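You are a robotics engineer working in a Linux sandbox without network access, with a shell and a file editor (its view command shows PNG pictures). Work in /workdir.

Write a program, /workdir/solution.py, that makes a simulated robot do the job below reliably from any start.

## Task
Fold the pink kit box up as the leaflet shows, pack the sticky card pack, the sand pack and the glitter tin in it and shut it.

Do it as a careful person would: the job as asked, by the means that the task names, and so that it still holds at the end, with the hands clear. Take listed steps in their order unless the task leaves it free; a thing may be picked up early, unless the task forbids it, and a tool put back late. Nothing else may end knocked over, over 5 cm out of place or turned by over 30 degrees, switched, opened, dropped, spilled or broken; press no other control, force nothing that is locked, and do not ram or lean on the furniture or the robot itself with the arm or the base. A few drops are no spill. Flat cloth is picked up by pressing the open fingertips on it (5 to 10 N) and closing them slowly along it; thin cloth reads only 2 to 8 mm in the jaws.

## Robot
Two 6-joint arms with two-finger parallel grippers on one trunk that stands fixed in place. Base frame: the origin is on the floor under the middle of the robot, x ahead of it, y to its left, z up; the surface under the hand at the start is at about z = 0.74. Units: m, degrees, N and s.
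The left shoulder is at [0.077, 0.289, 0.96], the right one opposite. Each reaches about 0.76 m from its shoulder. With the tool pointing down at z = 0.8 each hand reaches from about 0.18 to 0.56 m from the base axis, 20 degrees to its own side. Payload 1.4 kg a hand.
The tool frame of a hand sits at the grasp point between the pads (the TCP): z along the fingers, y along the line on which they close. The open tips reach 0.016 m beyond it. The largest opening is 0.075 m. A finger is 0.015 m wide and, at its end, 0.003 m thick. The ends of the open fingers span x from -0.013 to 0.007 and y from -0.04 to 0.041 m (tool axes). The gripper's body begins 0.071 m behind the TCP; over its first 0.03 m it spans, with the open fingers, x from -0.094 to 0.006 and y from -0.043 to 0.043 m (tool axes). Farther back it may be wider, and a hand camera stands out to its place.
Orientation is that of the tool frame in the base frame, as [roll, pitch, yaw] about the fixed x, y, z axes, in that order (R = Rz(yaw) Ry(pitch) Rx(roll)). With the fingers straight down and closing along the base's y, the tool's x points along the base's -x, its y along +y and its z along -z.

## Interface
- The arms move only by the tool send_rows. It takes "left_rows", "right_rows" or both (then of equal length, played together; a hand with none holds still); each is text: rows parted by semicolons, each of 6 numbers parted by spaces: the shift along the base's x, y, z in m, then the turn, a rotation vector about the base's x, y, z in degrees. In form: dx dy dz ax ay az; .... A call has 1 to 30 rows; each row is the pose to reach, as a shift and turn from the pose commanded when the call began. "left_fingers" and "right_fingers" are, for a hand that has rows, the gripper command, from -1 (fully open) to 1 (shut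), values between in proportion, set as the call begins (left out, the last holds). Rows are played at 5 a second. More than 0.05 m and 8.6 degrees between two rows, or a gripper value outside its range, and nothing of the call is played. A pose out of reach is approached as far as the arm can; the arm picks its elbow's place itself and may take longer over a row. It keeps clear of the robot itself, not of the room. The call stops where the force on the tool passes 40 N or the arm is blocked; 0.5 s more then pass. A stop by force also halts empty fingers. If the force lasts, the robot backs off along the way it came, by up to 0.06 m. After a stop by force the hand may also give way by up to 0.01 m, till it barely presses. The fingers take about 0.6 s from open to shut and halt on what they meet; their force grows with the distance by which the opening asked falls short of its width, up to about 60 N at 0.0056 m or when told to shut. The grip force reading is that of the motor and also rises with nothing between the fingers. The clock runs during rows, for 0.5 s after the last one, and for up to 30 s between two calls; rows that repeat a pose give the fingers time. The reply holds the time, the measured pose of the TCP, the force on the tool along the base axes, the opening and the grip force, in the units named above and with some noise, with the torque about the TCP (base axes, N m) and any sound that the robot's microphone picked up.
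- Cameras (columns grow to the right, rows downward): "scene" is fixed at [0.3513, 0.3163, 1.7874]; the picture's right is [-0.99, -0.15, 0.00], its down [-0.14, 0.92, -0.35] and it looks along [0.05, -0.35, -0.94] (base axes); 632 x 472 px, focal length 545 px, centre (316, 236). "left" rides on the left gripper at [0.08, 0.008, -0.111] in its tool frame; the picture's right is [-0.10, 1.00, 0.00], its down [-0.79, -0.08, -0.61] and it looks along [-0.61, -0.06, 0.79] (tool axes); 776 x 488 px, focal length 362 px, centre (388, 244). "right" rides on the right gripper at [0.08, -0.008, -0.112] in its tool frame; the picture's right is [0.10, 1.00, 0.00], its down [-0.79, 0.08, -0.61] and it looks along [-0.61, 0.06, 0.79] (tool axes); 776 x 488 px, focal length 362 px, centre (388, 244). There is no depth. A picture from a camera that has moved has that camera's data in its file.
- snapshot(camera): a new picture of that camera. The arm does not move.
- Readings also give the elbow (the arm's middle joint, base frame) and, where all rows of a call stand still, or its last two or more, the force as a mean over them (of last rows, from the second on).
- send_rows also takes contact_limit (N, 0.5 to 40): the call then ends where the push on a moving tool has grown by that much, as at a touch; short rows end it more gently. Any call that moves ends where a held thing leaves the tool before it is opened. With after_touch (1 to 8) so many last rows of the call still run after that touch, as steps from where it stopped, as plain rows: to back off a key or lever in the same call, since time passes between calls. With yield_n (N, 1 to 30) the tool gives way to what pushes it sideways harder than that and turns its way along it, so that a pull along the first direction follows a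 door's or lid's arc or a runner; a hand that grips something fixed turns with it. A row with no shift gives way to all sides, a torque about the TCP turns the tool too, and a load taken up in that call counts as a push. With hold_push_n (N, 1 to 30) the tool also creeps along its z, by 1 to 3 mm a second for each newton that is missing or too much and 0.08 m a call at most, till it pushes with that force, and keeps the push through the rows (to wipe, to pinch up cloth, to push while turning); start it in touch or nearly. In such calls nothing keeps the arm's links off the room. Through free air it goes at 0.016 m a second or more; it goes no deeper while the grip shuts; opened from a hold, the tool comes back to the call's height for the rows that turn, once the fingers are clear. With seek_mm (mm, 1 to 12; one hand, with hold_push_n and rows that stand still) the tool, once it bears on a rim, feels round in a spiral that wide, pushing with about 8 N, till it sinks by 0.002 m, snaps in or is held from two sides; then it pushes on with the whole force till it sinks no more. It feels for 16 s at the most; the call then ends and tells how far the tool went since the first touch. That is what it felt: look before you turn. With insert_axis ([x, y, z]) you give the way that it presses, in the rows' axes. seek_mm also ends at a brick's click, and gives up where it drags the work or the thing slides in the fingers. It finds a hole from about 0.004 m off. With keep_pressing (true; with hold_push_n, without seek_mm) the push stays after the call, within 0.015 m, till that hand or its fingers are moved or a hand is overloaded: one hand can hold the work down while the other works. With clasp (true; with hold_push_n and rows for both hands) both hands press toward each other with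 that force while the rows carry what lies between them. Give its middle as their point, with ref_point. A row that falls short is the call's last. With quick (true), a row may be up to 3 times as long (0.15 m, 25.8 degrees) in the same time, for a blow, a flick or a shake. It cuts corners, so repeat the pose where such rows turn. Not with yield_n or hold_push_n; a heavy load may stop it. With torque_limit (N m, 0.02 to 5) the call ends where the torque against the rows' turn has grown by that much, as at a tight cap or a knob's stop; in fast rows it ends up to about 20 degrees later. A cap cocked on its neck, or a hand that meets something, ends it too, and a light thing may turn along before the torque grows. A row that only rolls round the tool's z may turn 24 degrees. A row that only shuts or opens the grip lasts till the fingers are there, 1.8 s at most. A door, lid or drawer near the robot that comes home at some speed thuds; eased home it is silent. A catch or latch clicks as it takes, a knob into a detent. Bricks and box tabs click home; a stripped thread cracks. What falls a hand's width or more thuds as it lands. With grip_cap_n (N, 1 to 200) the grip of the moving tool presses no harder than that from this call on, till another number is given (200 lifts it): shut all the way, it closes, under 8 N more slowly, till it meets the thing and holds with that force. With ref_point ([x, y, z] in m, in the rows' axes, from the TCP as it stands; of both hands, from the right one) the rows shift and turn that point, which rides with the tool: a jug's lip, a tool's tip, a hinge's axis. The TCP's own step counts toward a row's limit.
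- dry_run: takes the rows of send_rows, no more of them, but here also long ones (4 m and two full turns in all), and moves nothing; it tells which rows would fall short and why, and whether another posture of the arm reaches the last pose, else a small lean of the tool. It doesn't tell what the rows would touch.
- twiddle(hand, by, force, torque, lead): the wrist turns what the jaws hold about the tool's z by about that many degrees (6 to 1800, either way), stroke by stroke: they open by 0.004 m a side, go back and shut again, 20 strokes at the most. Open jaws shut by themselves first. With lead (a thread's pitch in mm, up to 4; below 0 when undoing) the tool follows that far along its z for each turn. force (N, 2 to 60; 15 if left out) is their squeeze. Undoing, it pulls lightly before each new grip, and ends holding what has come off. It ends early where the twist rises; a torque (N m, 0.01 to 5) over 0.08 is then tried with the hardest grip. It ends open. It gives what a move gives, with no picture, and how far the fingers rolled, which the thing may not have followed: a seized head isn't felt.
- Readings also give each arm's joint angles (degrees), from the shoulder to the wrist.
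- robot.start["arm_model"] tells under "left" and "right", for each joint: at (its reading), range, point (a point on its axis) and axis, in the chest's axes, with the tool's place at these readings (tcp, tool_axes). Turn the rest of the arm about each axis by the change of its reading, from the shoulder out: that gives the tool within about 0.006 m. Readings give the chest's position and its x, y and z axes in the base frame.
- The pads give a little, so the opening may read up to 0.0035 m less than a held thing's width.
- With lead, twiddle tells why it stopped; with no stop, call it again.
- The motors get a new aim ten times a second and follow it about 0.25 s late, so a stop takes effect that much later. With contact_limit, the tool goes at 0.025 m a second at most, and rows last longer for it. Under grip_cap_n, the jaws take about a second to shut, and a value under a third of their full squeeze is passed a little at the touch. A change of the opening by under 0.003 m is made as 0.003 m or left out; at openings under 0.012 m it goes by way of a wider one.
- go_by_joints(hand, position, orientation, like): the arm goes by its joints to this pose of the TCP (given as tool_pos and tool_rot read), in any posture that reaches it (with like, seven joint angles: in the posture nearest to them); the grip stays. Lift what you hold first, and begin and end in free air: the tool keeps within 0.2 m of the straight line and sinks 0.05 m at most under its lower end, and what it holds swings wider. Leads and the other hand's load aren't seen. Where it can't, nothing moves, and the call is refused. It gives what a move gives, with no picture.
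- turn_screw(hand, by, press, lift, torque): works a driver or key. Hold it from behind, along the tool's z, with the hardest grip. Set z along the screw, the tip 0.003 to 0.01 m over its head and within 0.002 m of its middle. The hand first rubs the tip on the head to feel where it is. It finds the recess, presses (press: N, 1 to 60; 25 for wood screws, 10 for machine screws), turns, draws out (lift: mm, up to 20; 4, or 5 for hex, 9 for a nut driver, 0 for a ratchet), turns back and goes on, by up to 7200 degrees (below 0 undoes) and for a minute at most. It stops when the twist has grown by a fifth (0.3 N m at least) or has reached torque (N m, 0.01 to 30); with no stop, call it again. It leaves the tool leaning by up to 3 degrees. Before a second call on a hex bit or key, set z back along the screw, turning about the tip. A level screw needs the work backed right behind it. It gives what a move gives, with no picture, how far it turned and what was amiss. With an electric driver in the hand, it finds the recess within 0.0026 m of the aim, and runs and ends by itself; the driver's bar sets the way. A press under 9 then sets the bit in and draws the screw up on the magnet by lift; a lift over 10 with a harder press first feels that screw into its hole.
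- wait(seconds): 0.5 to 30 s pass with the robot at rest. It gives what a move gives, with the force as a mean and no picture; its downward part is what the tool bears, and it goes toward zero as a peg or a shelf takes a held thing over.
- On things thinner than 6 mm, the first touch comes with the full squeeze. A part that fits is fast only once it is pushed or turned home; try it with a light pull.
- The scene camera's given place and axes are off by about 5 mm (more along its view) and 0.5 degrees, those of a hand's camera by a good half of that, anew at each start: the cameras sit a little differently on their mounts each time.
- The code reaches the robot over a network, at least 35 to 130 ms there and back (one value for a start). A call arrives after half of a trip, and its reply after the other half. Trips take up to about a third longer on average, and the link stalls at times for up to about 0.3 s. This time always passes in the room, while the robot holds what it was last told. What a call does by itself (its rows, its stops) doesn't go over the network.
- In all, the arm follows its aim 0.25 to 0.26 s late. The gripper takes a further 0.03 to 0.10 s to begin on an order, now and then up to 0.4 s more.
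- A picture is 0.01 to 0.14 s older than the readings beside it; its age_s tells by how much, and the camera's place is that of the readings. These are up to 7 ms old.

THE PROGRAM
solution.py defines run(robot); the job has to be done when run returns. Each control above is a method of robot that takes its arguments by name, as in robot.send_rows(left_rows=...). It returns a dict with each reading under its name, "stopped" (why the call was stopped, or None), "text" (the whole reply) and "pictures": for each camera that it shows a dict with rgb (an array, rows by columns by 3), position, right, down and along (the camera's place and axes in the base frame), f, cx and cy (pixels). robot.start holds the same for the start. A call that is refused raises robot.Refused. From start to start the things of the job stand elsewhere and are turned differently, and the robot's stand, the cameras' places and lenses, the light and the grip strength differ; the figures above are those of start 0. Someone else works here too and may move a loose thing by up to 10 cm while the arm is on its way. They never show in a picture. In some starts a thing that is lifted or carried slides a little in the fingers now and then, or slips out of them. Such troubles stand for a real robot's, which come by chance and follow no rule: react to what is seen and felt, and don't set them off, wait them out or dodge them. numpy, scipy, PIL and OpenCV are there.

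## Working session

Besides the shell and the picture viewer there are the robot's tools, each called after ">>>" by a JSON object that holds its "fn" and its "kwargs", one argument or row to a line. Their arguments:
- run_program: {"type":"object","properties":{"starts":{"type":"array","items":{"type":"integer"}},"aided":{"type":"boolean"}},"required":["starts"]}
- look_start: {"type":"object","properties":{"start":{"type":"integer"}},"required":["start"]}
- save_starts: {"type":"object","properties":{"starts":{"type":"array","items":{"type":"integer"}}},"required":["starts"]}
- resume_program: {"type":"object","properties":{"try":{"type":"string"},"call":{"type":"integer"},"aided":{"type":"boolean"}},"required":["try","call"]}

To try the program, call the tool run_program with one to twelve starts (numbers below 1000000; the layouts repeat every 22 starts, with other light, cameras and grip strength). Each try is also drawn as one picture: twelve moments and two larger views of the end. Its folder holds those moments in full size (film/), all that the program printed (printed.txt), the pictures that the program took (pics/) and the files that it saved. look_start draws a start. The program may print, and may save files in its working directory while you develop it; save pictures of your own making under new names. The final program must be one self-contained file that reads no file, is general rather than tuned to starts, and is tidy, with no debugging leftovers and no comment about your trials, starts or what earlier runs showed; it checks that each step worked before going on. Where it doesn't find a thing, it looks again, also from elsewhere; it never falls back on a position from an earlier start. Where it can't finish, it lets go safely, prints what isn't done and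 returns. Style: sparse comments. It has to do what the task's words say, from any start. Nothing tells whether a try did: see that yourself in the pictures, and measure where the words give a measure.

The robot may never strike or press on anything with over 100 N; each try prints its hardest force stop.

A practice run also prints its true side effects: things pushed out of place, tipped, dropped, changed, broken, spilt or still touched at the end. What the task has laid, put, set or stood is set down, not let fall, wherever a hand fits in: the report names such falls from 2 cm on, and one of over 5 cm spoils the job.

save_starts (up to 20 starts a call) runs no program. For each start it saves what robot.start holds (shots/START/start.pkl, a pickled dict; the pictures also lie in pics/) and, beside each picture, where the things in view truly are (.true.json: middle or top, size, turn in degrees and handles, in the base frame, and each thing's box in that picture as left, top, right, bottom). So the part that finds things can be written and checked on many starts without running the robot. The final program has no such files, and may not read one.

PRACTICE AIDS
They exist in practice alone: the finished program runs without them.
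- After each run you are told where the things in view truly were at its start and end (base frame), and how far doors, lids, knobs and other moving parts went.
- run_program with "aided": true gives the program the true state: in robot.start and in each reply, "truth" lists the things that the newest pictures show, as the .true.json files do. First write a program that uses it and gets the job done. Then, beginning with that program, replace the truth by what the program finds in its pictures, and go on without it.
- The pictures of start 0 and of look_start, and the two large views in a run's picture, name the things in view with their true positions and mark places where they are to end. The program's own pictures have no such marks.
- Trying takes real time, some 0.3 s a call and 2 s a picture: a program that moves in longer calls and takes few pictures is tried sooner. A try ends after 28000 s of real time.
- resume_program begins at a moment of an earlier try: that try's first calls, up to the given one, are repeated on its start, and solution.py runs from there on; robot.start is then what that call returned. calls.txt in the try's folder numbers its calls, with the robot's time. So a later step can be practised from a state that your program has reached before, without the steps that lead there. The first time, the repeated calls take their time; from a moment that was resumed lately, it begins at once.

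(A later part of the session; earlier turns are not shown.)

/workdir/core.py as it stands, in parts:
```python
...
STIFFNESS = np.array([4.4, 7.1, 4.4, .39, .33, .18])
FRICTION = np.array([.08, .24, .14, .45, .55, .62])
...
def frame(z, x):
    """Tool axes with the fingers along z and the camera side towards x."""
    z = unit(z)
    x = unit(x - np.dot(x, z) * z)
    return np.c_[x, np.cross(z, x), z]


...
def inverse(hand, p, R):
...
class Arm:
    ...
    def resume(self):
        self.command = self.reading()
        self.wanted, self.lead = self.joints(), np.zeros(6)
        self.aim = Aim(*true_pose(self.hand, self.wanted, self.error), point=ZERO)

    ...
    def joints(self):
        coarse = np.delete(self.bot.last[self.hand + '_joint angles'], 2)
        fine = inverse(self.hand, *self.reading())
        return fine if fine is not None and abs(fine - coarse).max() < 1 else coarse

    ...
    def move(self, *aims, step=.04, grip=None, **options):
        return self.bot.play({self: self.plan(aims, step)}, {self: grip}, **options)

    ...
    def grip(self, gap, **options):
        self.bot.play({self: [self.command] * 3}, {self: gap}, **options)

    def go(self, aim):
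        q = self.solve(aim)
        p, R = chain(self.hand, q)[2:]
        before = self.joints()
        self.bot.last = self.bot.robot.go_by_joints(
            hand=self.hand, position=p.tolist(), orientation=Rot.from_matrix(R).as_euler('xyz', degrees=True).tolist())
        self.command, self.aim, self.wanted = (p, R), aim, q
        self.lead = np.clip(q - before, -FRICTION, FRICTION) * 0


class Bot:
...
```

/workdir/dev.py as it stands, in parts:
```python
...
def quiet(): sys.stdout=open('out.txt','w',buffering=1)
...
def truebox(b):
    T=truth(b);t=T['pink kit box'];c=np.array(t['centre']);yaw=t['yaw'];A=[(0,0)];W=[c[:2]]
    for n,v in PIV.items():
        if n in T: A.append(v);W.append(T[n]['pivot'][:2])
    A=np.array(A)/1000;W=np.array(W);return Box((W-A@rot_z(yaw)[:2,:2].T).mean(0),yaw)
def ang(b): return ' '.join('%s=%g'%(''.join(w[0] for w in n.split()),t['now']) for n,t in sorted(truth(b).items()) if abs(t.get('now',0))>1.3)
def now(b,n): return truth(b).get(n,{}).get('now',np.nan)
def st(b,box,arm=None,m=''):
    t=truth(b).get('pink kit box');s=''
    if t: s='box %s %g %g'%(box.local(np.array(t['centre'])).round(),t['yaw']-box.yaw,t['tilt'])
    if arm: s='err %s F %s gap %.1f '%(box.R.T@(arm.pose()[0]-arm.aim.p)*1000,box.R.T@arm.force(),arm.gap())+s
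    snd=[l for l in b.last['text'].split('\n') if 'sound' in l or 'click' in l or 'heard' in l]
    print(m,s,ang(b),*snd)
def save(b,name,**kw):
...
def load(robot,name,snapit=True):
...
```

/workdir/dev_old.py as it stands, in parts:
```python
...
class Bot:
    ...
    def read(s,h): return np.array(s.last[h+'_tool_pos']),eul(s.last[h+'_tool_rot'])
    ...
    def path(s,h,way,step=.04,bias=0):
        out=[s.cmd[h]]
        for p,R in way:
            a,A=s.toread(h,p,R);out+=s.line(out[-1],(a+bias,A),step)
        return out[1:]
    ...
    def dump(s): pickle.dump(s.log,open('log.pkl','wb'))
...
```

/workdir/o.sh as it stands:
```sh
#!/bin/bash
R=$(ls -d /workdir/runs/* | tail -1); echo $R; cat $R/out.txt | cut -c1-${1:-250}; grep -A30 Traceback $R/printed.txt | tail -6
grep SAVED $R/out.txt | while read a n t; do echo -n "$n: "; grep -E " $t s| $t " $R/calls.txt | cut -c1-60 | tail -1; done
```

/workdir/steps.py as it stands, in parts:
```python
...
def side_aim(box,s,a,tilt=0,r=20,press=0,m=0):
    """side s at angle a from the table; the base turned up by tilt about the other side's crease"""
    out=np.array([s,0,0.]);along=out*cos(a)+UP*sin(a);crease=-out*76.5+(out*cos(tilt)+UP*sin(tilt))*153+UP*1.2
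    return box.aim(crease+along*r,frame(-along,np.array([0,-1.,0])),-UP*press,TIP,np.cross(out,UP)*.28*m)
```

```bash
cd /workdir && ls start0/pics pics runs runs/024_start1 runs/024_start1/* | head -100; cat runs/024_start1/out.txt | cut -c1-200
```

```text
runs/024_start1/calls.txt
runs/024_start1/film.png
runs/024_start1/out.txt
runs/024_start1/printed.txt
runs/024_start1/solution.py

pics:

runs:
003_start0
004_start0
005_start0
005_start16
005_start9
006_start16
007_start1
008_start1
009_start1
010_start1
011_start1
012_start1
013_start1
014_start1
015_start1
016_start1
017_start1
018_start1
019_start1
020_start1
021_start1
022_start1
023_start1
024_start1

runs/024_start1:
calls.txt
film
film.png
out.txt
pics
printed.txt
solution.py

runs/024_start1/film:
00_31s.png
01_33s.png
02_44s.png
03_50s.png
04_61s.png
05_67s.png
06_83s.png
07_89s.png
08_95s.png
09_101s.png
10_108s.png
11_108s.png

runs/024_start1/pics:
043_scene.json
043_scene.png
090_scene.json
090_scene.png
103_scene.json
103_scene.png

start0/pics:
000_left.json
000_left.png
000_right.json
000_right.png
000_scene.json
000_scene.png
dragged err [ 0.6 -3.8 -0.7] F [-2.1 -1.8 -1.9] gap 75.0 box [13.  9.  1.] -1 0 
up err [-5.7  5.3 -3.5] F [ 2.1 -1.2  3.5] gap 75.0 box [13.  9.  2.] -2 0 
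hold err [-0.8 -2.1  0.3] F [  0.1   0.3 -17.2] gap 74.7 box [-1. -0.  2.] 0 0 
z -0.5 touch [-120.1   -0.7   -0.9] err [-7.1 -0.7 -0.1] F [ 2.7 -0.3 -0.8] gap 75.0 box [-1. -0.  2.] 0 0 
21 err [-0.6 -0.3  0.6] F [ 7.6  0.3 -1.8] gap 75.0 box [ 4.  0. 27.] 0 20 bw=5.3 ls=4.9 rs=19.2
46 err [19.1  5.2 -7.2] F [ 0.8 -0.7 -3.1] gap 75.0 box [-2. -0.  5.] 0 2 rlw=1.4 rs=2.5
back 30 err [21.8  2.3 -2.6] F [ 0.9  0.2 -1.1] gap 75.0 box [-2. -0.  5.] 0 2 rlw=1.4 rs=2.5
back 22 err [22.6  0.3 -1.4] F [0.5 1.3 3. ] gap 75.0 box [-2. -0.  5.] 0 2 rlw=1.4 rs=2.5
back 16 err [23.5  0.6 -0.1] F [-0.2  1.2  3.2] gap 75.0 box [-2. -0.  5.] 0 2 rlw=1.4 rs=2.5
off err [ 3.5 -0.1  0.1] F [-1.6  0.9  3.7] gap 75.0 box [-2. -0.  5.] 0 2 rlw=1.4 rs=2.5
 box [-2. -0.  5.] 0 2 rlw=1.4 rs=2.5
 box [-2. -0.  5.] 0 2 rlw=1.4 rs=2.5
SAVED s1 82.8
under err [-7.5 -2.  -2.9] F [ 4.3  0.4 -1.9] gap 75.0 box [-1. -0.  8.] 0 5 rs=5
15 err [-5.5  2.4 -2.3] F [ 3.5 -0.7 -0.8] gap 75.0 box [ 2.  0. 26.] 0 18 bw=5 fw=2.1 rs=18.2
30 err [-2.8  1.1 -3.4] F [ 0.2 -0.2  2.6] gap 75.0 box [ 9. -1. 41.] 0 31 bw=8.8 fw=2.2 ls=2.9 rs=30.8
45 err [-3.9  0.2 -3.9] F [ 1.  -0.   2.7] gap 75.0 box [19. -0. 55.] 0 44 bw=13.3 ls=4.9 rs=42.5
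55 err [-6.6 -1.9 -4.9] F [1.2 0.9 4.3] gap 75.0 box [28. -1. 65.] 1 52 bw=16.8 ls=4.9 rs=49.6
grip err [-6.3 -2.8 -2.8] F [ 4.7  0.6 -2. ] gap 2.1 box [28. -2. 63.] 1 53 bw=19.1 ls=3.3 rlw=7.4 rs=52.6
free err [-5.1 -2.9 -3.7] F [2.8 0.7 0.8] gap 2.1 box [37. -2. 69.] 1 46 bw=7 ls=9.2 l=1.5 rs=32
55 err [-1.7 -1.7 -1. ] F [ 1.1  0.1 -3.5] gap 2.1 box [20. -2. 54.] 1 37 bw=7.9 ls=17.9 l=1.5 rs=30
60 err [ 0.1 -0.8  0.2] F [ 0.2 -0.2 -4.4] gap 2.1 box [ 9. -2. 35.] 1 25 bw=6.8 ls=34.5 rs=25.5
65 err [ 0.7 -2.9  0.5] F [-1.9  1.1 -1.8] gap 2.1 box [ 1. -2. 16.] 1 10 bw=4.6 ls=54.5 rs=25.5
70 err [-1.2 -3.4 -0.5] F [-0.6  0.8 -5.3] gap 2.1 box [-2. -3.  2.] 1 0 bw=3.5 ls=69.9 rs=25.4
90 err [ 1.7 -3.   0.3] F [-1.4  0.4 -7.9] gap 2.1 box [ 0. -4.  2.] 0 0 bw=2.6 ls=89.3 rs=25.3
110 err [ 1.3 -2.4  0.4] F [-0.5  0.8 -4.5] gap 2.1 box [ 0. -4.  1.] 0 0 bw=2.6 lbe=-2.4 ls=109.2 rs=25.3
open err [-0.5 -0.3 -0.4] F [0.4 0.1 1.5] gap 29.9 box [ 7. -3.  2.] 1 0 bw=2.7 lbe=-1.5 ls=57.1 rs=25.2
 box [11. -1.  1.] 0 0 
```

View /workdir/start0/pics/000_scene.png

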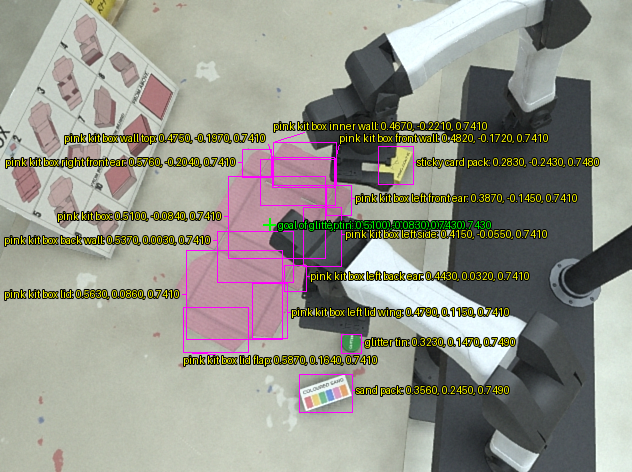

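```bash
cd /workdir && ls -lt tmp | head -60; cat shots/0/pics/*scene.true.json 2>/dev/null | head -0; ls shots/0 shots/0/pics
```

```text
total 90976
-rw-r--r-- 1 agent agent    13172 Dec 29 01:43 s1.pkl
-rw-r--r-- 1 agent agent      907 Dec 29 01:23 k.py
-rw-r--r-- 1 agent agent  2050423 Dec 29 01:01 m.png
-rw-r--r-- 1 agent agent      988 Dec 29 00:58 g.py
-rw-r--r-- 1 agent agent    15518 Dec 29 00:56 s0.pkl
-rw-r--r-- 1 agent agent     2895 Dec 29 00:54 cal3.py
-rw-r--r-- 1 agent agent  1732899 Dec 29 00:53 a.png
-rw-r--r-- 1 agent agent 28776267 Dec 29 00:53 fit9.pkl
-rw-r--r-- 1 agent agent 28740797 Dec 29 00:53 fit16.pkl
-rw-r--r-- 1 agent agent 28803049 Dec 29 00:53 fit0.pkl
-rw-r--r-- 1 agent agent     1579 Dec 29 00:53 ba.py
-rw-r--r-- 1 agent agent      379 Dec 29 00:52 cal2.py
-rw-r--r-- 1 agent agent     2642 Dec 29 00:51 cal.py
-rw-r--r-- 1 agent agent     1446 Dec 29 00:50 f.py
-rw-r--r-- 1 agent agent     1057 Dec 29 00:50 o.py
-rw-r--r-- 1 agent agent  1670821 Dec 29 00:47 b.png
-rw-r--r-- 1 agent agent   450909 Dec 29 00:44 o7.png
-rw-r--r-- 1 agent agent   458350 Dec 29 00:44 o5.png
-rw-r--r-- 1 agent agent   394276 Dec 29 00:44 o2.png
shots/0:
pics
start.pkl

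shots/0/pics:
000_left.json
000_left.png
000_left.true.json
000_right.json
000_right.png
000_right.true.json
000_scene.json
000_scene.png
000_scene.true.json
```

View /workdir/runs/024_start1/film.png

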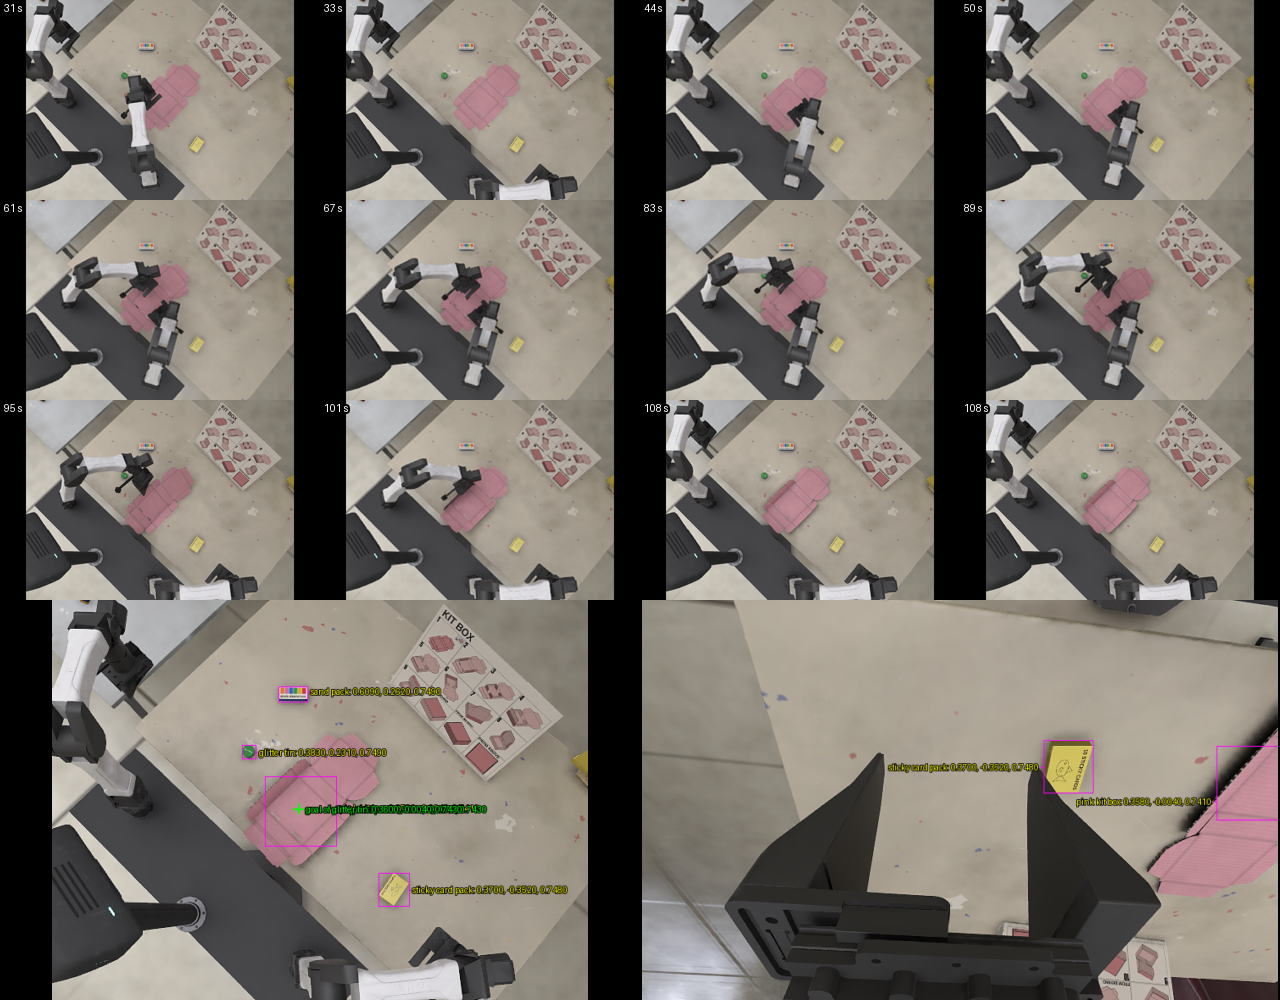

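```bash
cd /workdir && tail -5 runs/024_start1/calls.txt | cut -c1-150; python3 -c "
import json
for t in json.load(open('shots/1/pics/000_scene.true.json')):
    print(t)
" | cut -c1-420; cat runs/024_start1/printed.txt | cut -c1-300 | tail -20
```

```text
80 104.1 s send_rows
81 105.5 s send_rows
82 106.5 s send_rows
83 108.1 s go_by_joints
84 108.2 s snapshot
time_s
things
numpy/linalg/_linalg.py:2431: RuntimeWarning: invalid value encountered in det
  r = _umath_linalg.det(a, signature=signature)
Traceback (most recent call last):
  File "solution.py", line 21, in run
    R.go(side_aim(box,1,t+5,0,75));R.move(side_aim(box,1,t+5,0,55),grip=30);R.move(side_aim(box,1,t+5),step=.02);R.grip(0);st(b,box,R,'grip')
    ~~~~^^^^^^^^^^^^^^^^^^^^^^^^^^
  File "/workdir/core.py", line 257, in go
    hand=self.hand, position=p.tolist(), orientation=Rot.from_matrix(R).as_euler('xyz', degrees=True).tolist())
                                                     ~~~~~~~~~~~~~~~^^^
  File "scipy/spatial/transform/_rotation.pyx", line 1159, in scipy.spatial.transform._rotation.Rotation.from_matrix
numpy.linalg.LinAlgError: SVD did not converge
```

```bash
cd /workdir && python3 -c "
import json
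for t in json.load(open('shots/1/pics/000_scene.true.json'))['things']:
    t.pop('box',None);print(t)
" | cut -c1-520
```

```text
{'name': 'pink kit box', 'centre': [0.416, -0.038, 0.741], 'size': [0.153, 0.138, 0.003], 'yaw': -92.0, 'tilt': 0, 'foot_top_z': [0.74, 0.743]}
{'name': 'sticky card pack', 'centre': [0.37, -0.352, 0.748], 'size': [0.076, 0.052, 0.016], 'yaw': 7.0, 'tilt': 0, 'foot_top_z': [0.74, 0.756]}
{'name': 'pink kit box inside', 'top': [0.417, -0.038, 0.743], 'size': [0.126, 0.101], 'yaw': -92.0}
{'name': 'sand pack', 'centre': [0.609, 0.262, 0.749], 'size': [0.088, 0.04, 0.018], 'yaw': 132.0, 'tilt': 0, 'foot_top_z': [0.74, 0.758]}
{'name': 'glitter tin', 'centre': [0.383, 0.231, 0.749], 'size': [0.037, 0.037, 0.019], 'yaw': -76.0, 'tilt': 0, 'foot_top_z': [0.74, 0.759]}
{'name': 'pink kit box right front ear', 'centre': [0.319, -0.134, 0.741], 'handles': [[0.297, -0.129, 0.741]], 'moves': 'turns', 'axis': [0.03, 1.0, 0.0], 'pivot': [0.347, -0.136, 0.741], 'now': -0.0, 'shut_open': [90.0, 0.0]}
{'name': 'pink kit box right side', 'centre': [0.413, -0.137, 0.741], 'moves': 'turns', 'axis': [-1.0, 0.03, 0.0], 'pivot': [0.414, -0.114, 0.741], 'now': -0.0, 'shut_open': [90.0, 0.0]}
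{'name': 'pink kit box front wall', 'centre': [0.324, -0.035, 0.741], 'moves': 'turns', 'axis': [0.03, 1.0, 0.0], 'pivot': [0.347, -0.036, 0.741], 'now': -0.0, 'shut_open': [90.0, 0.0]}
{'name': 'pink kit box right back ear', 'centre': [0.504, -0.139, 0.741], 'handles': [[0.523, -0.136, 0.741]], 'moves': 'turns', 'axis': [-0.03, -1.0, 0.0], 'pivot': [0.479, -0.139, 0.741], 'now': 0.0, 'shut_open': [90.0, 0.0]}
{'name': 'pink kit box wall top', 'centre': [0.298, -0.035, 0.741], 'moves': 'turns', 'axis': [0.03, 1.0, 0.0], 'pivot': [0.302, -0.035, 0.741], 'now': -0.0, 'shut_open': [90.0, 0.0]}
{'name': 'pink kit box left front ear', 'centre': [0.324, 0.064, 0.741], 'handles': [[0.302, 0.055, 0.741]], 'moves': 'turns', 'axis': [0.03, 1.0, 0.0], 'pivot': [0.353, 0.064, 0.741], 'now': -0.0, 'shut_open': [90.0, 0.0]}
{'name': 'pink kit box inner wall', 'centre': [0.273, -0.034, 0.741], 'handles': [[0.259, -0.033, 0.741]], 'moves': 'turns', 'axis': [0.03, 1.0, 0.0], 'pivot': [0.295, -0.034, 0.741], 'now': 0.0, 'shut_open': [90.0, 0.0]}
{'name': 'pink kit box left side', 'centre': [0.419, 0.061, 0.741], 'moves': 'turns', 'axis': [1.0, -0.03, 0.0], 'pivot': [0.418, 0.039, 0.741], 'now': -0.0, 'shut_open': [90.0, 0.0]}
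{'name': 'pink kit box back wall', 'centre': [0.507, -0.04, 0.741], 'moves': 'turns', 'axis': [-0.03, -1.0, 0.0], 'pivot': [0.485, -0.04, 0.741], 'now': -0.0, 'shut_open': [90.0, 0.0]}
{'name': 'pink kit box right lid wing', 'centre': [0.594, -0.132, 0.741], 'handles': [[0.604, -0.144, 0.741]], 'moves': 'turns', 'axis': [-1.0, 0.03, 0.0], 'pivot': [0.592, -0.115, 0.741], 'now': 0.0, 'shut_open': [90.0, 0.0]}
{'name': 'pink kit box left back ear', 'centre': [0.51, 0.058, 0.741], 'handles': [[0.528, 0.049, 0.741]], 'moves': 'turns', 'axis': [-0.03, -1.0, 0.0], 'pivot': [0.484, 0.06, 0.741], 'now': 0.0, 'shut_open': [90.0, 0.0]}
```

```bash
cd /workdir && mkdir -p tmp/st && python3 - <<'E'
s=open('core.py').read()
s=s.replace("""        before = self.joints()
        self.bot.last = self.bot.robot.go_by_joints(
            hand=self.hand, position=p.tolist(), orientation=Rot.from_matrix(R).as_euler('xyz', degrees=True).tolist())
        self.command, self.aim, self.wanted = (p, R), aim, q
        self.lead = np.clip(q - before, -FRICTION, FRICTION) * 0
""","""        self.command, self.aim, self.wanted, self.lead = (p, R), aim, q, np.zeros(6)
        self.bot.last = self.bot.robot.go_by_joints(
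            hand=self.hand, position=p.tolist(), orientation=Rot.from_matrix(R).as_euler('xyz', degrees=True).tolist())
""")
open('core.py','w').write(s)
s=open('dev.py').read()
s+='''
import hashlib,os
def key(r): return hashlib.md5(str((r['time'],list(r['left_tool_pos']),list(r['right_tool_pos']))).encode()).hexdigest()[:12]
class Tap:
    def __init__(s,robot,b,n=0): s.robot=robot;s.b=b;s.Refused=robot.Refused;s.start=robot.start;s.n=n
    def __getattr__(s,name):
        def call(**kw):
            r=getattr(s.robot,name)(**kw);s.n+=1
            if 'left_tool_pos' in r and name!='dry_run':
                pickle.dump(({h:{k:v for k,v in a.__dict__.items() if k!='bot'} for h,a in s.b.arms.items()},s.b.memo,s.n),open('/workdir/tmp/st/%s.pkl'%key(r),'wb'))
            return r
        return call
def begin(robot,name=None,call=0):
    if name:
        b,L,R,kw=load(robot,name,False);b.memo=kw
    else:
        quiet();b=Bot(robot);d,b.memo,call=pickle.load(open('/workdir/tmp/st/%s.pkl'%key(robot.start),'rb'))
        for h,a in b.arms.items(): a.__dict__.update(d[h])
    b.robot=Tap(robot,b,call);return b,b.arms['left'],b.arms['right']
def wait(b,t): b.last=b.robot.wait(seconds=t)
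'''
s=s.replace("    print(m,s,ang(b),*snd)","    print('#%d'%getattr(b.robot,'n',0),m,s,ang(b),*snd)")
open('dev.py','w').write(s)
E
cat > solution.py <<'E'
import sys
sys.path.insert(0,'/workdir')
from steps import *
def run(robot):
    b,L,R=begin(robot,'s1',79);L.resume();R.resume();box=b.memo['box'];st(b,box,L)
    def rel(m):
        L.move(side_aim(box,-1,88,0,20,4));L.grip(60);wait(b,1);st(b,box,L,m)
    L.move(side_aim(box,-1,110,0,20,6,0));
    for t in (.5,5,20): wait(b,t);st(b,box,L,'held');print(b.last['left_moment'],inverse('left',*L.command)-L.joints())
    for a in (100,90,80,70,60,50,40,50,70,90,110,115):
        L.move(side_aim(box,-1,a,0,20,6,0));st(b,box,L,a);print(b.last['left_moment'],((inverse('left',*L.command)-L.joints()-L.lead)*STIFFNESS*100))
    L.move(side_aim(box,-1,70,0,20,4));L.grip(40);wait(b,1);st(b,box,L,'open')
    wait(b,20);st(b,box,L,'open')
E
```

```text
(no output)
```

>>> {"fn": "resume_program", "kwargs": {
  "try": "024_start1",
  "call": 79,
  "aided": true
}}

```text
start 1: the program ran to its end; ended at 170 s after 20 calls; force stops 0; side effects: none; picture: runs/025_start1/film.png
truly, at the start (base frame, m): pink kit box middle [0.416, -0.038, 0.741], turned -92.0 degrees; sticky card pack middle [0.37, -0.352, 0.748], turned 7.0 degrees; pink kit box inside top [0.417, -0.038, 0.743], turned -92.0 degrees; sand pack middle [0.609, 0.262, 0.749], turned 132.0 degrees; glitter tin middle [0.383, 0.231, 0.749], turned -76.0 degrees; pink kit box right front ear middle [0.319, -0.134, 0.741], turned to -0.0 degrees (shut 90.0, open 0.0); pink kit box right side middle [0.413, -0.137, 0.741], turned to -0.0 degrees (shut 90.0, open 0.0); pink kit box front wall middle [0.324, -0.035, 0.741], turned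 to -0.0 degrees (shut 90.0, open 0.0); pink kit box right back ear middle [0.504, -0.139, 0.741], turned to 0.0 degrees (shut 90.0, open 0.0); pink kit box wall top middle [0.298, -0.035, 0.741], turned to -0.0 degrees (shut 90.0, open 0.0); pink kit box left front ear middle [0.324, 0.064, 0.741], turned to -0.0 degrees (shut 90.0, open 0.0); pink kit box inner wall middle [0.273, -0.034, 0.741], turned to 0.0 degrees (shut 90.0, open 0.0); pink kit box left side middle [0.419, 0.061, 0.741], turned to -0.0 degrees (shut 90.0, open 0.0); pink kit box back wall middle [0.507, -0.04, 0.741], turned to -0.0 degrees (shut 90.0, open 0.0); pink kit box right lid wing middle [0.594, -0.132, 0.741], turned to 0.0 degrees (shut 90.0, open 0.0); pink kit box left back ear middle [0.51, 0.058, 0.741], turned to 0.0 degrees (shut 90.0, open 0.0)
truly, at the end (base frame, m): pink kit box middle [0.359, 0.018, 0.741], turned -89.0 degrees; sticky card pack middle [0.37, -0.352, 0.748], turned 7.0 degrees; pink kit box inside top [0.36, 0.018, 0.743], turned -89.0 degrees; sand pack middle [0.609, 0.262, 0.749], turned 132.0 degrees; glitter tin middle [0.383, 0.231, 0.749], turned -76.0 degrees; pink kit box left side middle [0.358, 0.103, 0.762], turned to 66.1 degrees (shut 90.0, open 0.0); pink kit box left back ear middle [0.449, 0.105, 0.762], turned to -1.5 degrees (shut 90.0, open 0.0); pink kit box left front ear middle [0.263, 0.102, 0.762], turned to -0.0 degrees (shut 90.0, open 0.0); pink kit box back wall middle [0.451, 0.019, 0.742], turned to 2.5 degrees (shut 90.0, open 0.0); pink kit box front wall middle [0.267, 0.016, 0.742], turned to 0.8 degrees (shut 90.0, open 0.0); pink kit box wall top middle [0.241, 0.016, 0.742], turned to -0.0 degrees (shut 90.0, open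 0.0); pink kit box left lid wing middle [0.539, 0.109, 0.746], turned to 0.0 degrees (shut 90.0, open 0.0); pink kit box inner wall middle [0.216, 0.016, 0.743], turned to -0.0 degrees (shut 90.0, open 0.0); pink kit box right side middle [0.36, -0.079, 0.751], turned to 25.3 degrees (shut 90.0, open 0.0); pink kit box lid middle [0.537, 0.02, 0.746], turned to -0.5 degrees (shut 90.0, open 0.0); pink kit box right back ear middle [0.451, -0.078, 0.751], turned to 0.1 degrees (shut 90.0, open 0.0)
truly, parts that move: pink kit box right front ear turns from 90 (shut) to 0 (open) degrees: -0 at the start, -0 to 0.7 on the way, 0.7 at the end; pink kit box right side turns from 90 (shut) to 0 (open) degrees: -0 at the start, -0 to 52.6 on the way, 25.3 at the end; pink kit box front wall turns from 90 (shut) to 0 (open) degrees: -0 at the start, -0 to 2.2 on the way, 0.8 at the end; pink kit box right back ear turns from 90 (shut) to 0 (open) degrees: 0 at the start, 0 to 0.1 on the way, 0.1 at the end; pink kit box wall top turns from 90 (shut) to 0 (open) degrees: -0 at the start, -0 to -0 on the way, -0 at the end; pink kit box left front ear turns from 90 (shut) to 0 (open) degrees: -0 at the start, -0 to -0 on the way, -0 at the end; pink kit box inner wall turns from 90 (shut) to 0 (open) degrees: 0 at the start, 0 to 0 on the way, -0 at the end; pink kit box left side turns from 90 (shut) to 0 (open) degrees: -0 at the start, -0 to 114.5 on the way, 66.1 at the end
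```

```bash
cd /workdir && ./o.sh
```

```text
/workdir/runs/025_start1
#79  err [0. 0. 0.] F [0. 0. 0.] gap 2.1 box [ 0. -4.  1.] 0 0 bw=2.6 lbe=-2.4 ls=109.2 rs=25.3
#81 held err [ 1.  -3.   0.7] F [ -3.5  -1.2 -15.5] gap 2.1 box [-1. -4.  2.] 1 0 bw=2.6 lbe=-2.4 ls=110.5 rs=25.3
[-0.2, 0.51, 0.02] [-0.2 -0.2  0.9 -2.6  0.3  0.1]
#82 held err [ 0.6 -2.9  0.8] F [ -3.5  -1.4 -16. ] gap 2.1 box [-1. -4.  1.] 1 0 bw=2.6 lbe=-2.4 ls=110.7 rs=25.3
[-0.16, 0.41, 0.02] [-0.2 -0.3  1.  -2.7  0.1 -0.1]
#83 held err [-0.6 -2.5  0.7] F [ -3.9  -1.9 -17.8] gap 2.1 box [-2. -3.  1.] 1 0 bw=2.6 lbe=-2.4 ls=111.2 rs=25.3
[-0.12, 0.21, 0.0] [-0.2 -0.5  1.1 -3.  -0.4 -0.4]
#84 100 err [-5.8 -4.5  0.3] F [ -0.7   0.7 -10.8] gap 2.1 box [-7. -4.  1.] 2 0 bw=2.5 lbe=-1.8 ls=102.8 rs=25.3
[0.04, -0.57, 0.07] [-141.9 -146.2  261.  -119.   -62.3  -38.6]
#85 90 err [-6.5 -4.6 -0.5] F [ 1.2  2.  -1.2] gap 2.1 box [-7. -4.  2.] 2 0 bw=2.5 lbe=-1.5 ls=92.2 rs=25.3
[0.05, -0.73, 0.14] [ -30.6  341.  -112.5  -72.4  -35.2  -33.6]
#86 80 err [-7.2 -5.  -1.2] F [ 1.   2.  -0.4] gap 2.1 box [-7. -3.  1.] 2 0 bw=2.5 lbe=-1.5 ls=82.1 rs=25.3
[0.08, -0.47, 0.09] [ -10.7  430.4 -165.   -59.5  -25.5  -34.3]
#87 70 err [-6.2 -6.1 -1.4] F [ 0.8  2.1 -1.5] gap 2.1 box [-7. -3.  1.] 2 0 bw=2.5 lbe=-1.5 ls=71.6 rs=25.3
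[-0.02, -0.56, 0.17] [   1.4  503.9 -210.   -52.     1.5  -31.4]
#88 60 err [-4.5 -6.1 -1.7] F [ 1.8  1.7 -5. ] gap 2.1 box [-5. -2.  2.] 2 0 bw=2.5 lbe=-1.5 ls=61 rs=25.3
[-0.03, -0.13, 0.06] [  56.5  368.1 -177.3  -47.    32.3  -37.5]
#89 50 err [-1.8 -3.1 -1.9] F [ 2.2  0.4 -7.5] gap 2.1 box [-2. -0.  2.] 2 0 bw=2.5 lbe=-1.5 ls=50.1 rs=25.3
[-0.06, -0.24, 0.07] [ 81.4  -1.7  18.4 -31.9  69.1 -36.5]
#90 40 err [-1.5 -2.5 -2.3] F [ 1.6  0.6 -5.7] gap 2.1 box [-1.  1.  7.] 3 4 bw=2.5 lbe=-1.5 ls=44.6 rs=25.3
[-0.07, -0.19, 0.09] [  75.   170.1 -250.1    7.    75.3  -49.8]
#91 50 err [ 0.7 -0.9 -1.3] F [-0.5 -0.1 -4.7] gap 2.1 box [1. 3. 1.] 3 0 bw=2.5 lbe=-1.5 ls=49.7 rs=25.3
[-0.23, -0.32, 0.04] [  49.   175.7 -278.3   35.4   81.8  -57.6]
#92 70 err [ 3.9 -0.6 -0.6] F [-1.3 -0.2 -6. ] gap 2.1 box [3. 3. 2.] 3 0 bw=2.5 lbe=-1.5 ls=69.2 rs=25.3
[-0.24, 0.38, -0.16] [ 12.8 -24.5  53.7   0.5  74.1 -51.3]
#93 90 err [ 4.8 -0.3 -0.6] F [-0.7 -0.9 -9.1] gap 2.1 box [4. 2. 1.] 2 0 bw=2.5 lbe=-1.5 ls=88.8 rs=25.3
[-0.26, 0.17, -0.03] [ 67.3 -22.3 201.3 -28.9  58.5 -31.9]
#94 110 err [ 5.   1.2 -0.5] F [-2.1 -0.6 -8.3] gap 2.1 box [4. 2. 1.] 2 0 bw=2.5 lbe=-2.2 ls=109.3 rs=25.3
[-0.17, 0.41, 0.19] [-54.6 174.8 206.  -52.2   1.3 -23.6]
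#95 115 err [ 4.3  1.1 -0.3] F [-2.1 -0.5 -8. ] gap 2.1 box [4. 1. 1.] 2 0 bw=2.5 lbe=-2.5 ls=114.5 rs=25.3
[-0.14, 0.38, 0.18] [-67.9 242.8 165.5 -61.2 -10.3 -18.6]
#98 open err [-4.6  5.6 -5.1] F [-0.8 -1.   6.7] gap 40.0 box [-11.  -0.   1.] 3 0 bw=2.5 lbe=-1.5 ls=66.1 rs=25.3
#99 open err [-4.6  5.3 -5.5] F [-0.7 -1.   6.6] gap 40.0 box [-11.  -0.   1.] 3 0 bw=2.5 lbe=-1.5 ls=66.1 rs=25.3
```

```bash
cd /workdir && cat > solution.py <<'E'
import sys
sys.path.insert(0,'/workdir')
from steps import *
def run(robot):
    b,L,R=begin(robot,'s1',79);L.resume();R.resume();box=b.memo['box'];st(b,box,L)
    a=60
    for peak,ts in [(110,(10,)),(110,(30,)),(110,(30,30,30)),(125,(.5,)),(125,(30,)),(135,(.5,))]:
        L.move(side_aim(box,-1,peak,0,20,5,0));st(b,box,L,'peak')
        for t in ts: wait(b,t)
        st(b,box,L,'held %s'%(ts,));print(b.last['left_moment'])
        L.move(side_aim(box,-1,a+12,0,20,4));L.grip(40);wait(b,1);st(b,box,L,'open')
        a=now(b,'left side');box=truebox(b);L.move(side_aim(box,-1,a,0,20,0));L.grip(0)
E
```

```text
(no output)
```

>>> {"fn": "resume_program", "kwargs": {
  "try": "024_start1",
  "call": 79,
  "aided": true
}}

```text
start 1: the program ran to its end; ended at 327 s after 44 calls; force stops 0; side effects: kit box left side is still touched; picture: runs/026_start1/film.png
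truly, at the start (base frame, m): pink kit box middle [0.416, -0.038, 0.741], turned -92.0 degrees; sticky card pack middle [0.37, -0.352, 0.748], turned 7.0 degrees; pink kit box inside top [0.417, -0.038, 0.743], turned -92.0 degrees; sand pack middle [0.609, 0.262, 0.749], turned 132.0 degrees; glitter tin middle [0.383, 0.231, 0.749], turned -76.0 degrees; pink kit box right front ear middle [0.319, -0.134, 0.741], turned to -0.0 degrees (shut 90.0, open 0.0); pink kit box right side middle [0.413, -0.137, 0.741], turned to -0.0 degrees (shut 90.0, open 0.0); pink kit box front wall middle [0.324, -0.035, 0.741], turned to -0.0 degrees (shut 90.0, open 0.0); pink kit box right back ear middle [0.504, -0.139, 0.741], turned to 0.0 degrees (shut 90.0, open 0.0); pink kit box wall top middle [0.298, -0.035, 0.741], turned to -0.0 degrees (shut 90.0, open 0.0); pink kit box left front ear middle [0.324, 0.064, 0.741], turned to -0.0 degrees (shut 90.0, open 0.0); pink kit box inner wall middle [0.273, -0.034, 0.741], turned to 0.0 degrees (shut 90.0, open 0.0); pink kit box left side middle [0.419, 0.061, 0.741], turned to -0.0 degrees (shut 90.0, open 0.0); pink kit box back wall middle [0.507, -0.04, 0.741], turned to -0.0 degrees (shut 90.0, open 0.0); pink kit box right lid wing middle [0.594, -0.132, 0.741], turned to 0.0 degrees (shut 90.0, open 0.0); pink kit box left back ear middle [0.51, 0.058, 0.741], turned to 0.0 degrees (shut 90.0, open 0.0)
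truly, at the end (base frame, m): pink kit box middle [0.358, 0.052, 0.742], turned -76.0 degrees; sticky card pack middle [0.37, -0.352, 0.748], turned 7.0 degrees; pink kit box inside top [0.36, 0.053, 0.744], turned -76.0 degrees; sand pack middle [0.609, 0.262, 0.749], turned 132.0 degrees; glitter tin middle [0.383, 0.231, 0.749], turned -76.0 degrees; pink kit box left side middle [0.338, 0.132, 0.764], turned to 76.0 degrees (shut 90.0, open 0.0); pink kit box left back ear middle [0.427, 0.155, 0.763], turned to -1.4 degrees (shut 90.0, open 0.0); pink kit box left front ear middle [0.247, 0.109, 0.765], turned to -0.2 degrees (shut 90.0, open 0.0); pink kit box back wall middle [0.447, 0.075, 0.742], turned to 2.6 degrees (shut 90.0, open 0.0); pink kit box front wall middle [0.269, 0.03, 0.743], turned to 0.4 degrees (shut 90.0, open 0.0); pink kit box wall top middle [0.244, 0.024, 0.743], turned to -0.0 degrees (shut 90.0, open 0.0); pink kit box inner wall middle [0.219, 0.017, 0.743], turned to -0.0 degrees (shut 90.0, open 0.0); pink kit box left lid wing middle [0.512, 0.183, 0.745], turned to 0.0 degrees (shut 90.0, open 0.0); pink kit box right side middle [0.382, -0.042, 0.752], turned to 25.0 degrees (shut 90.0, open 0.0); pink kit box lid middle [0.531, 0.096, 0.745], turned to -1.1 degrees (shut 90.0, open 0.0); pink kit box right back ear middle [0.47, -0.019, 0.751], turned to 0.0 degrees (shut 90.0, open 0.0)
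truly, parts that move: pink kit box right front ear turns from 90 (shut) to 0 (open) degrees: -0 at the start, -0 to -0 on the way, -0 at the end; pink kit box right side turns from 90 (shut) to 0 (open) degrees: -0 at the start, -0 to 25.3 on the way, 25 at the end; pink kit box front wall turns from 90 (shut) to 0 (open) degrees: -0 at the start, -0 to 0.9 on the way, 0.4 at the end; pink kit box right back ear turns from 90 (shut) to 0 (open) degrees: 0 at the start, 0 to 0.1 on the way, 0 at the end; pink kit box wall top turns from 90 (shut) to 0 (open) degrees: -0 at the start, -0 to -0 on the way, -0 at the end; pink kit box left front ear turns from 90 (shut) to 0 (open) degrees: -0 at the start, -0.2 to -0 on the way, -0.2 at the end; pink kit box inner wall turns from 90 (shut) to 0 (open) degrees: 0 at the start, 0 to 0 on the way, -0 at the end; pink kit box left side turns from 90 (shut) to 0 (open) degrees: -0 at the start, -0 to 130.4 on the way, 76 at the end
```

```bash
cd /workdir && ./o.sh
```

```text
/workdir/runs/026_start1
#79  err [0. 0. 0.] F [0. 0. 0.] gap 2.1 box [ 0. -4.  1.] 0 0 bw=2.6 lbe=-2.4 ls=109.2 rs=25.3
#80 peak err [ 1.3 -3.6  0.5] F [-2.1  0.4 -9.2] gap 2.1 box [-1. -4.  2.] 1 0 bw=2.6 lbe=-2.4 ls=110.1 rs=25.3
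#81 held (10,) err [ 0.  -3.   0.1] F [-2.1  0.  -9.8] gap 2.1 box [-2. -3.  1.] 1 0 bw=2.6 lbe=-2.4 ls=110.6 rs=25.3
[-0.17, 0.37, 0.06]
#84 open err [-2.6  6.5 -5.6] F [-2.4 -0.9  9. ] gap 40.0 box [-9. -4.  1.] 2 0 bw=2.5 lbe=-1.5 ls=64.8 rs=25.3
#87 peak err [ 3.1  5.8 -4.2] F [-0.6 -1.4 -3.2] gap 2.1 box [3. 3. 1.] 1 0 bw=2.6 lbe=-2.5 ls=109.4 rs=25.2
#88 held (30,) err [ 0.2  4.7 -3.4] F [-0.9 -1.6 -6.1] gap 2.1 box [1. 3. 1.] 2 0 bw=2.6 lbe=-2.5 ls=110.5 rs=25.2
[-0.17, 0.09, 0.05]
#91 open err [-3.7  7.  -6.5] F [-2.1 -0.5 13.3] gap 40.0 box [-7. -0.  1.] 2 0 bw=2.7 lbe=-1.5 ls=64.9 rs=25.2
#94 peak err [ 3.1  5.  -5.3] F [1.4 1.2 6.4] gap 2.1 box [3. 4. 1.] 1 0 bw=2.6 lbe=-2.4 ls=109.2 rs=25.1
#97 held (30, 30, 30) err [-0.4  4.1 -4. ] F [-1.4 -1.  -6. ] gap 2.1 box [1. 3. 1.] 2 0 bw=2.6 lbe=-2.5 ls=111.1 rs=25.1
[-0.12, -0.06, 0.01]
#100 open err [-4.5  7.6 -5.9] F [-0.6 -1.3  7. ] gap 40.0 box [-7.  3.  1.] 1 0 bw=2.7 lbe=-1.5 ls=65.4 rs=25.1
#103 peak err [-0.4  2.7 -3.8] F [-1.4 -0.7 -5.5] gap 2.1 box [ 1. -1.  1.] 1 0 bw=2.6 lbe=-3.2 ls=125.7 rs=25
#104 held (0.5,) err [-1.6  1.3 -2.9] F [-2.5 -1.  -8. ] gap 2.1 box [-0. -2.  1.] 1 0 bw=2.6 lbe=-3.2 ls=126.1 rs=25
[-0.1, 0.33, 0.1]
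#107 open err [-5.1  6.6 -7.2] F [-1.6 -0.5 13.5] gap 40.0 box [-6.  3.  1.] 2 0 bw=2.5 lbe=-1.5 ls=70.4 rs=25
#110 peak err [-0.6  4.6 -3.5] F [ -3.2  -3.3 -10. ] gap 2.1 box [ 0. -0.  1.] 1 0 bw=2.6 lbe=-3.2 ls=125.9 rs=25
#111 held (30,) err [-3.5  2.2 -2.7] F [-2.5 -2.4 -9.8] gap 2.1 box [-2. -1.  1.] 2 0 bw=2.6 lbe=-3.2 ls=126.6 rs=25
[-0.12, 0.13, -0.02]
#114 open err [-3.3  8.4 -6.2] F [-0.7 -1.2  7.7] gap 40.0 box [-10.  -2.   1.] 2 0 bw=3 lbe=-1.5 ls=75.1 rs=25
STOP None ['left hand out of reach, approached as far as the arm can: row 10 (row 10: joint 4 at its end (1 is at the shoulder); short by 0.006 m and 6.0 degrees)']
#117 peak err [0. 0. 0.] F [0. 0. 0.] gap 2.1 box [-3. -3.  1.] 1 0 bw=2.6 lbe=-3.4 ls=130.4 rs=25
#118 held (0.5,) err [-0.1 -0.1 -0.1] F [0.5 0.3 0.7] gap 2.1 box [-3. -3.  1.] 1 0 bw=2.6 lbe=-3.4 ls=130.4 rs=25
[-0.14, 0.25, 0.0]
#121 open err [  4.7  10.1 -12.4] F [-2.4 -1.8 16.7] gap 40.0 box [-9. -3.  1.] 4 0 bw=2.5 lbe=-1.5 ls=77.1 rs=25
```

View /workdir/shots/1/pics/000_left.png

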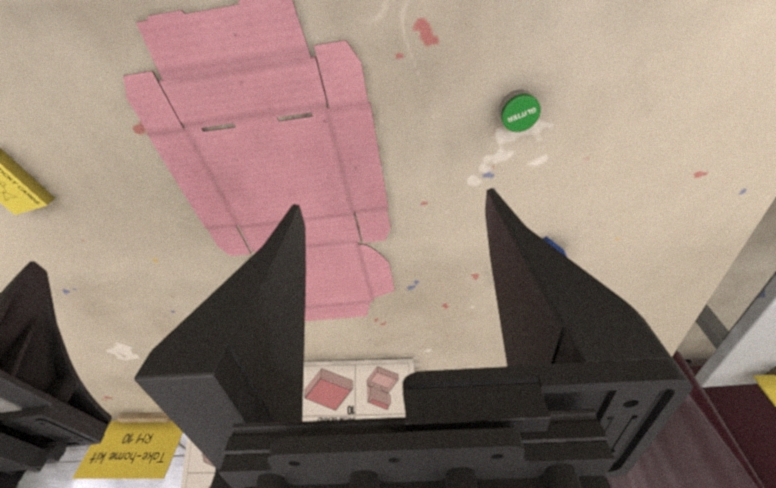

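```bash
cd /workdir && python3 -c "
import cv2,numpy as np
a=[cv2.imread('runs/024_start1/film/%s.png'%n) for n in ['04_61s','08_95s','09_101s']]
print(a[0].shape)
h,w=a[0].shape[:2]
cv2.imwrite('tmp/a.png',np.hstack([cv2.resize(x[int(h*.2):int(h*.85),int(w*.1):int(w*.7)],None,fx=1.3,fy=1.3,interpolation=cv2.INTER_CUBIC) for x in a]))
"; cat shots/1/pics/000_left.json
```

```text
(400, 640, 3)
{"position": [0.2305, 0.133, 1.1174], "right": [0.1057, 0.9943, -0.0102], "down": [0.7856, -0.0772, 0.6139], "along": [0.6096, -0.0729, -0.7893], "f": 362.1, "cx": 388.0, "cy": 244.0, "age_s": 0.091}
```

View /workdir/tmp/a.png

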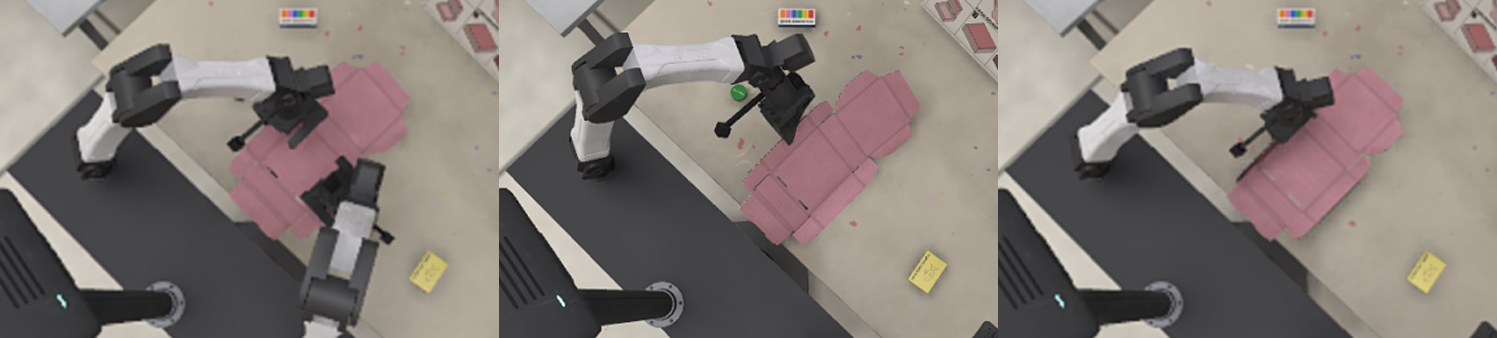

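```bash
cd /workdir && python3 - <<'E'
from core import *
np.set_printoptions(precision=1,suppress=True)
s=1;C=frame([-.6088,-.0596*s,.791],np.array([-.0974*s,.9952,0]));c=np.array([80.3,7.8,-111.9])
def hit(u,v,ax,val):
    d=C@[(u-388)/362,(v-244)/362,1];return c+d*(val-c[ax])/d[ax]
print('inner L',[hit(u,v,1,-37.5) for u,v in [(297,205),(255,295),(215,372),(303,215),(304,300),(303,420),(232,425)]])
print('inner R',[hit(u,v,1,37.5) for u,v in [(492,189),(525,270),(565,365),(486,197),(495,280),(508,368)]])
for x in (5,8):
  print('outer L',[hit(u,v,0,x) for u,v in [(295,205),(245,262),(157,345),(137,376),(215,372),(195,470)]])
  print('outer R',[hit(u,v,0,x) for u,v in [(494,189),(550,245),(635,308),(688,385),(612,472),(405,375),(405,418),(225,440)]])
E
```

```text
inner L [array([  5.2, -37.5,  16.9]), array([  9.3, -37.5, -38.7]), array([ 12.6, -37.5, -65.6]), array([ -2.2, -37.5,  20.6]), array([-25.7, -37.5,  -7.6]), array([-52.4, -37.5, -44.3]), array([ -2.3, -37.5, -70.2])]
inner R [array([15.8, 37.5, -1.6]), array([ 13.3,  37.5, -40.7]), array([ 12.2,  37.5, -68.5]), array([ 8.3, 37.5,  5.7]), array([-13.4,  37.5, -16.3]), array([-30.6,  37.5, -41.1])]
outer L [array([  5. , -38.5,  17.4]), array([  5. , -48.6, -17.9]), array([  5. , -62.6, -50.9]), array([  5. , -62.9, -60.3]), array([  5. , -42.6, -60.4]), array([  5. , -38. , -82.5])]
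outer R [array([ 5. , 43.2, 16.7]), array([  5. ,  52.2, -21.1]), array([  5. ,  63.8, -48.8]), array([  5. ,  63.4, -70.1]), array([  5. ,  40.6, -85.7]), array([  5. ,   4.4, -64.1]), array([  5. ,   4. , -74.2]), array([  5. , -33.9, -77. ])]
outer L [array([  8. , -36.7,  12.3]), array([  8. , -46.4, -21.7]), array([  8. , -59.8, -53.4]), array([  8. , -60.1, -62.3]), array([  8. , -40.6, -62.5]), array([  8. , -36.2, -83.7])]
outer R [array([ 8. , 41.8, 11.5]), array([  8. ,  50.4, -24.7]), array([  8. ,  61.6, -51.3]), array([  8. ,  61.2, -71.8]), array([  8. ,  39.3, -86.7]), array([  8. ,   4.5, -66.1]), array([  8. ,   4.2, -75.7]), array([  8. , -32.3, -78.4])]
```

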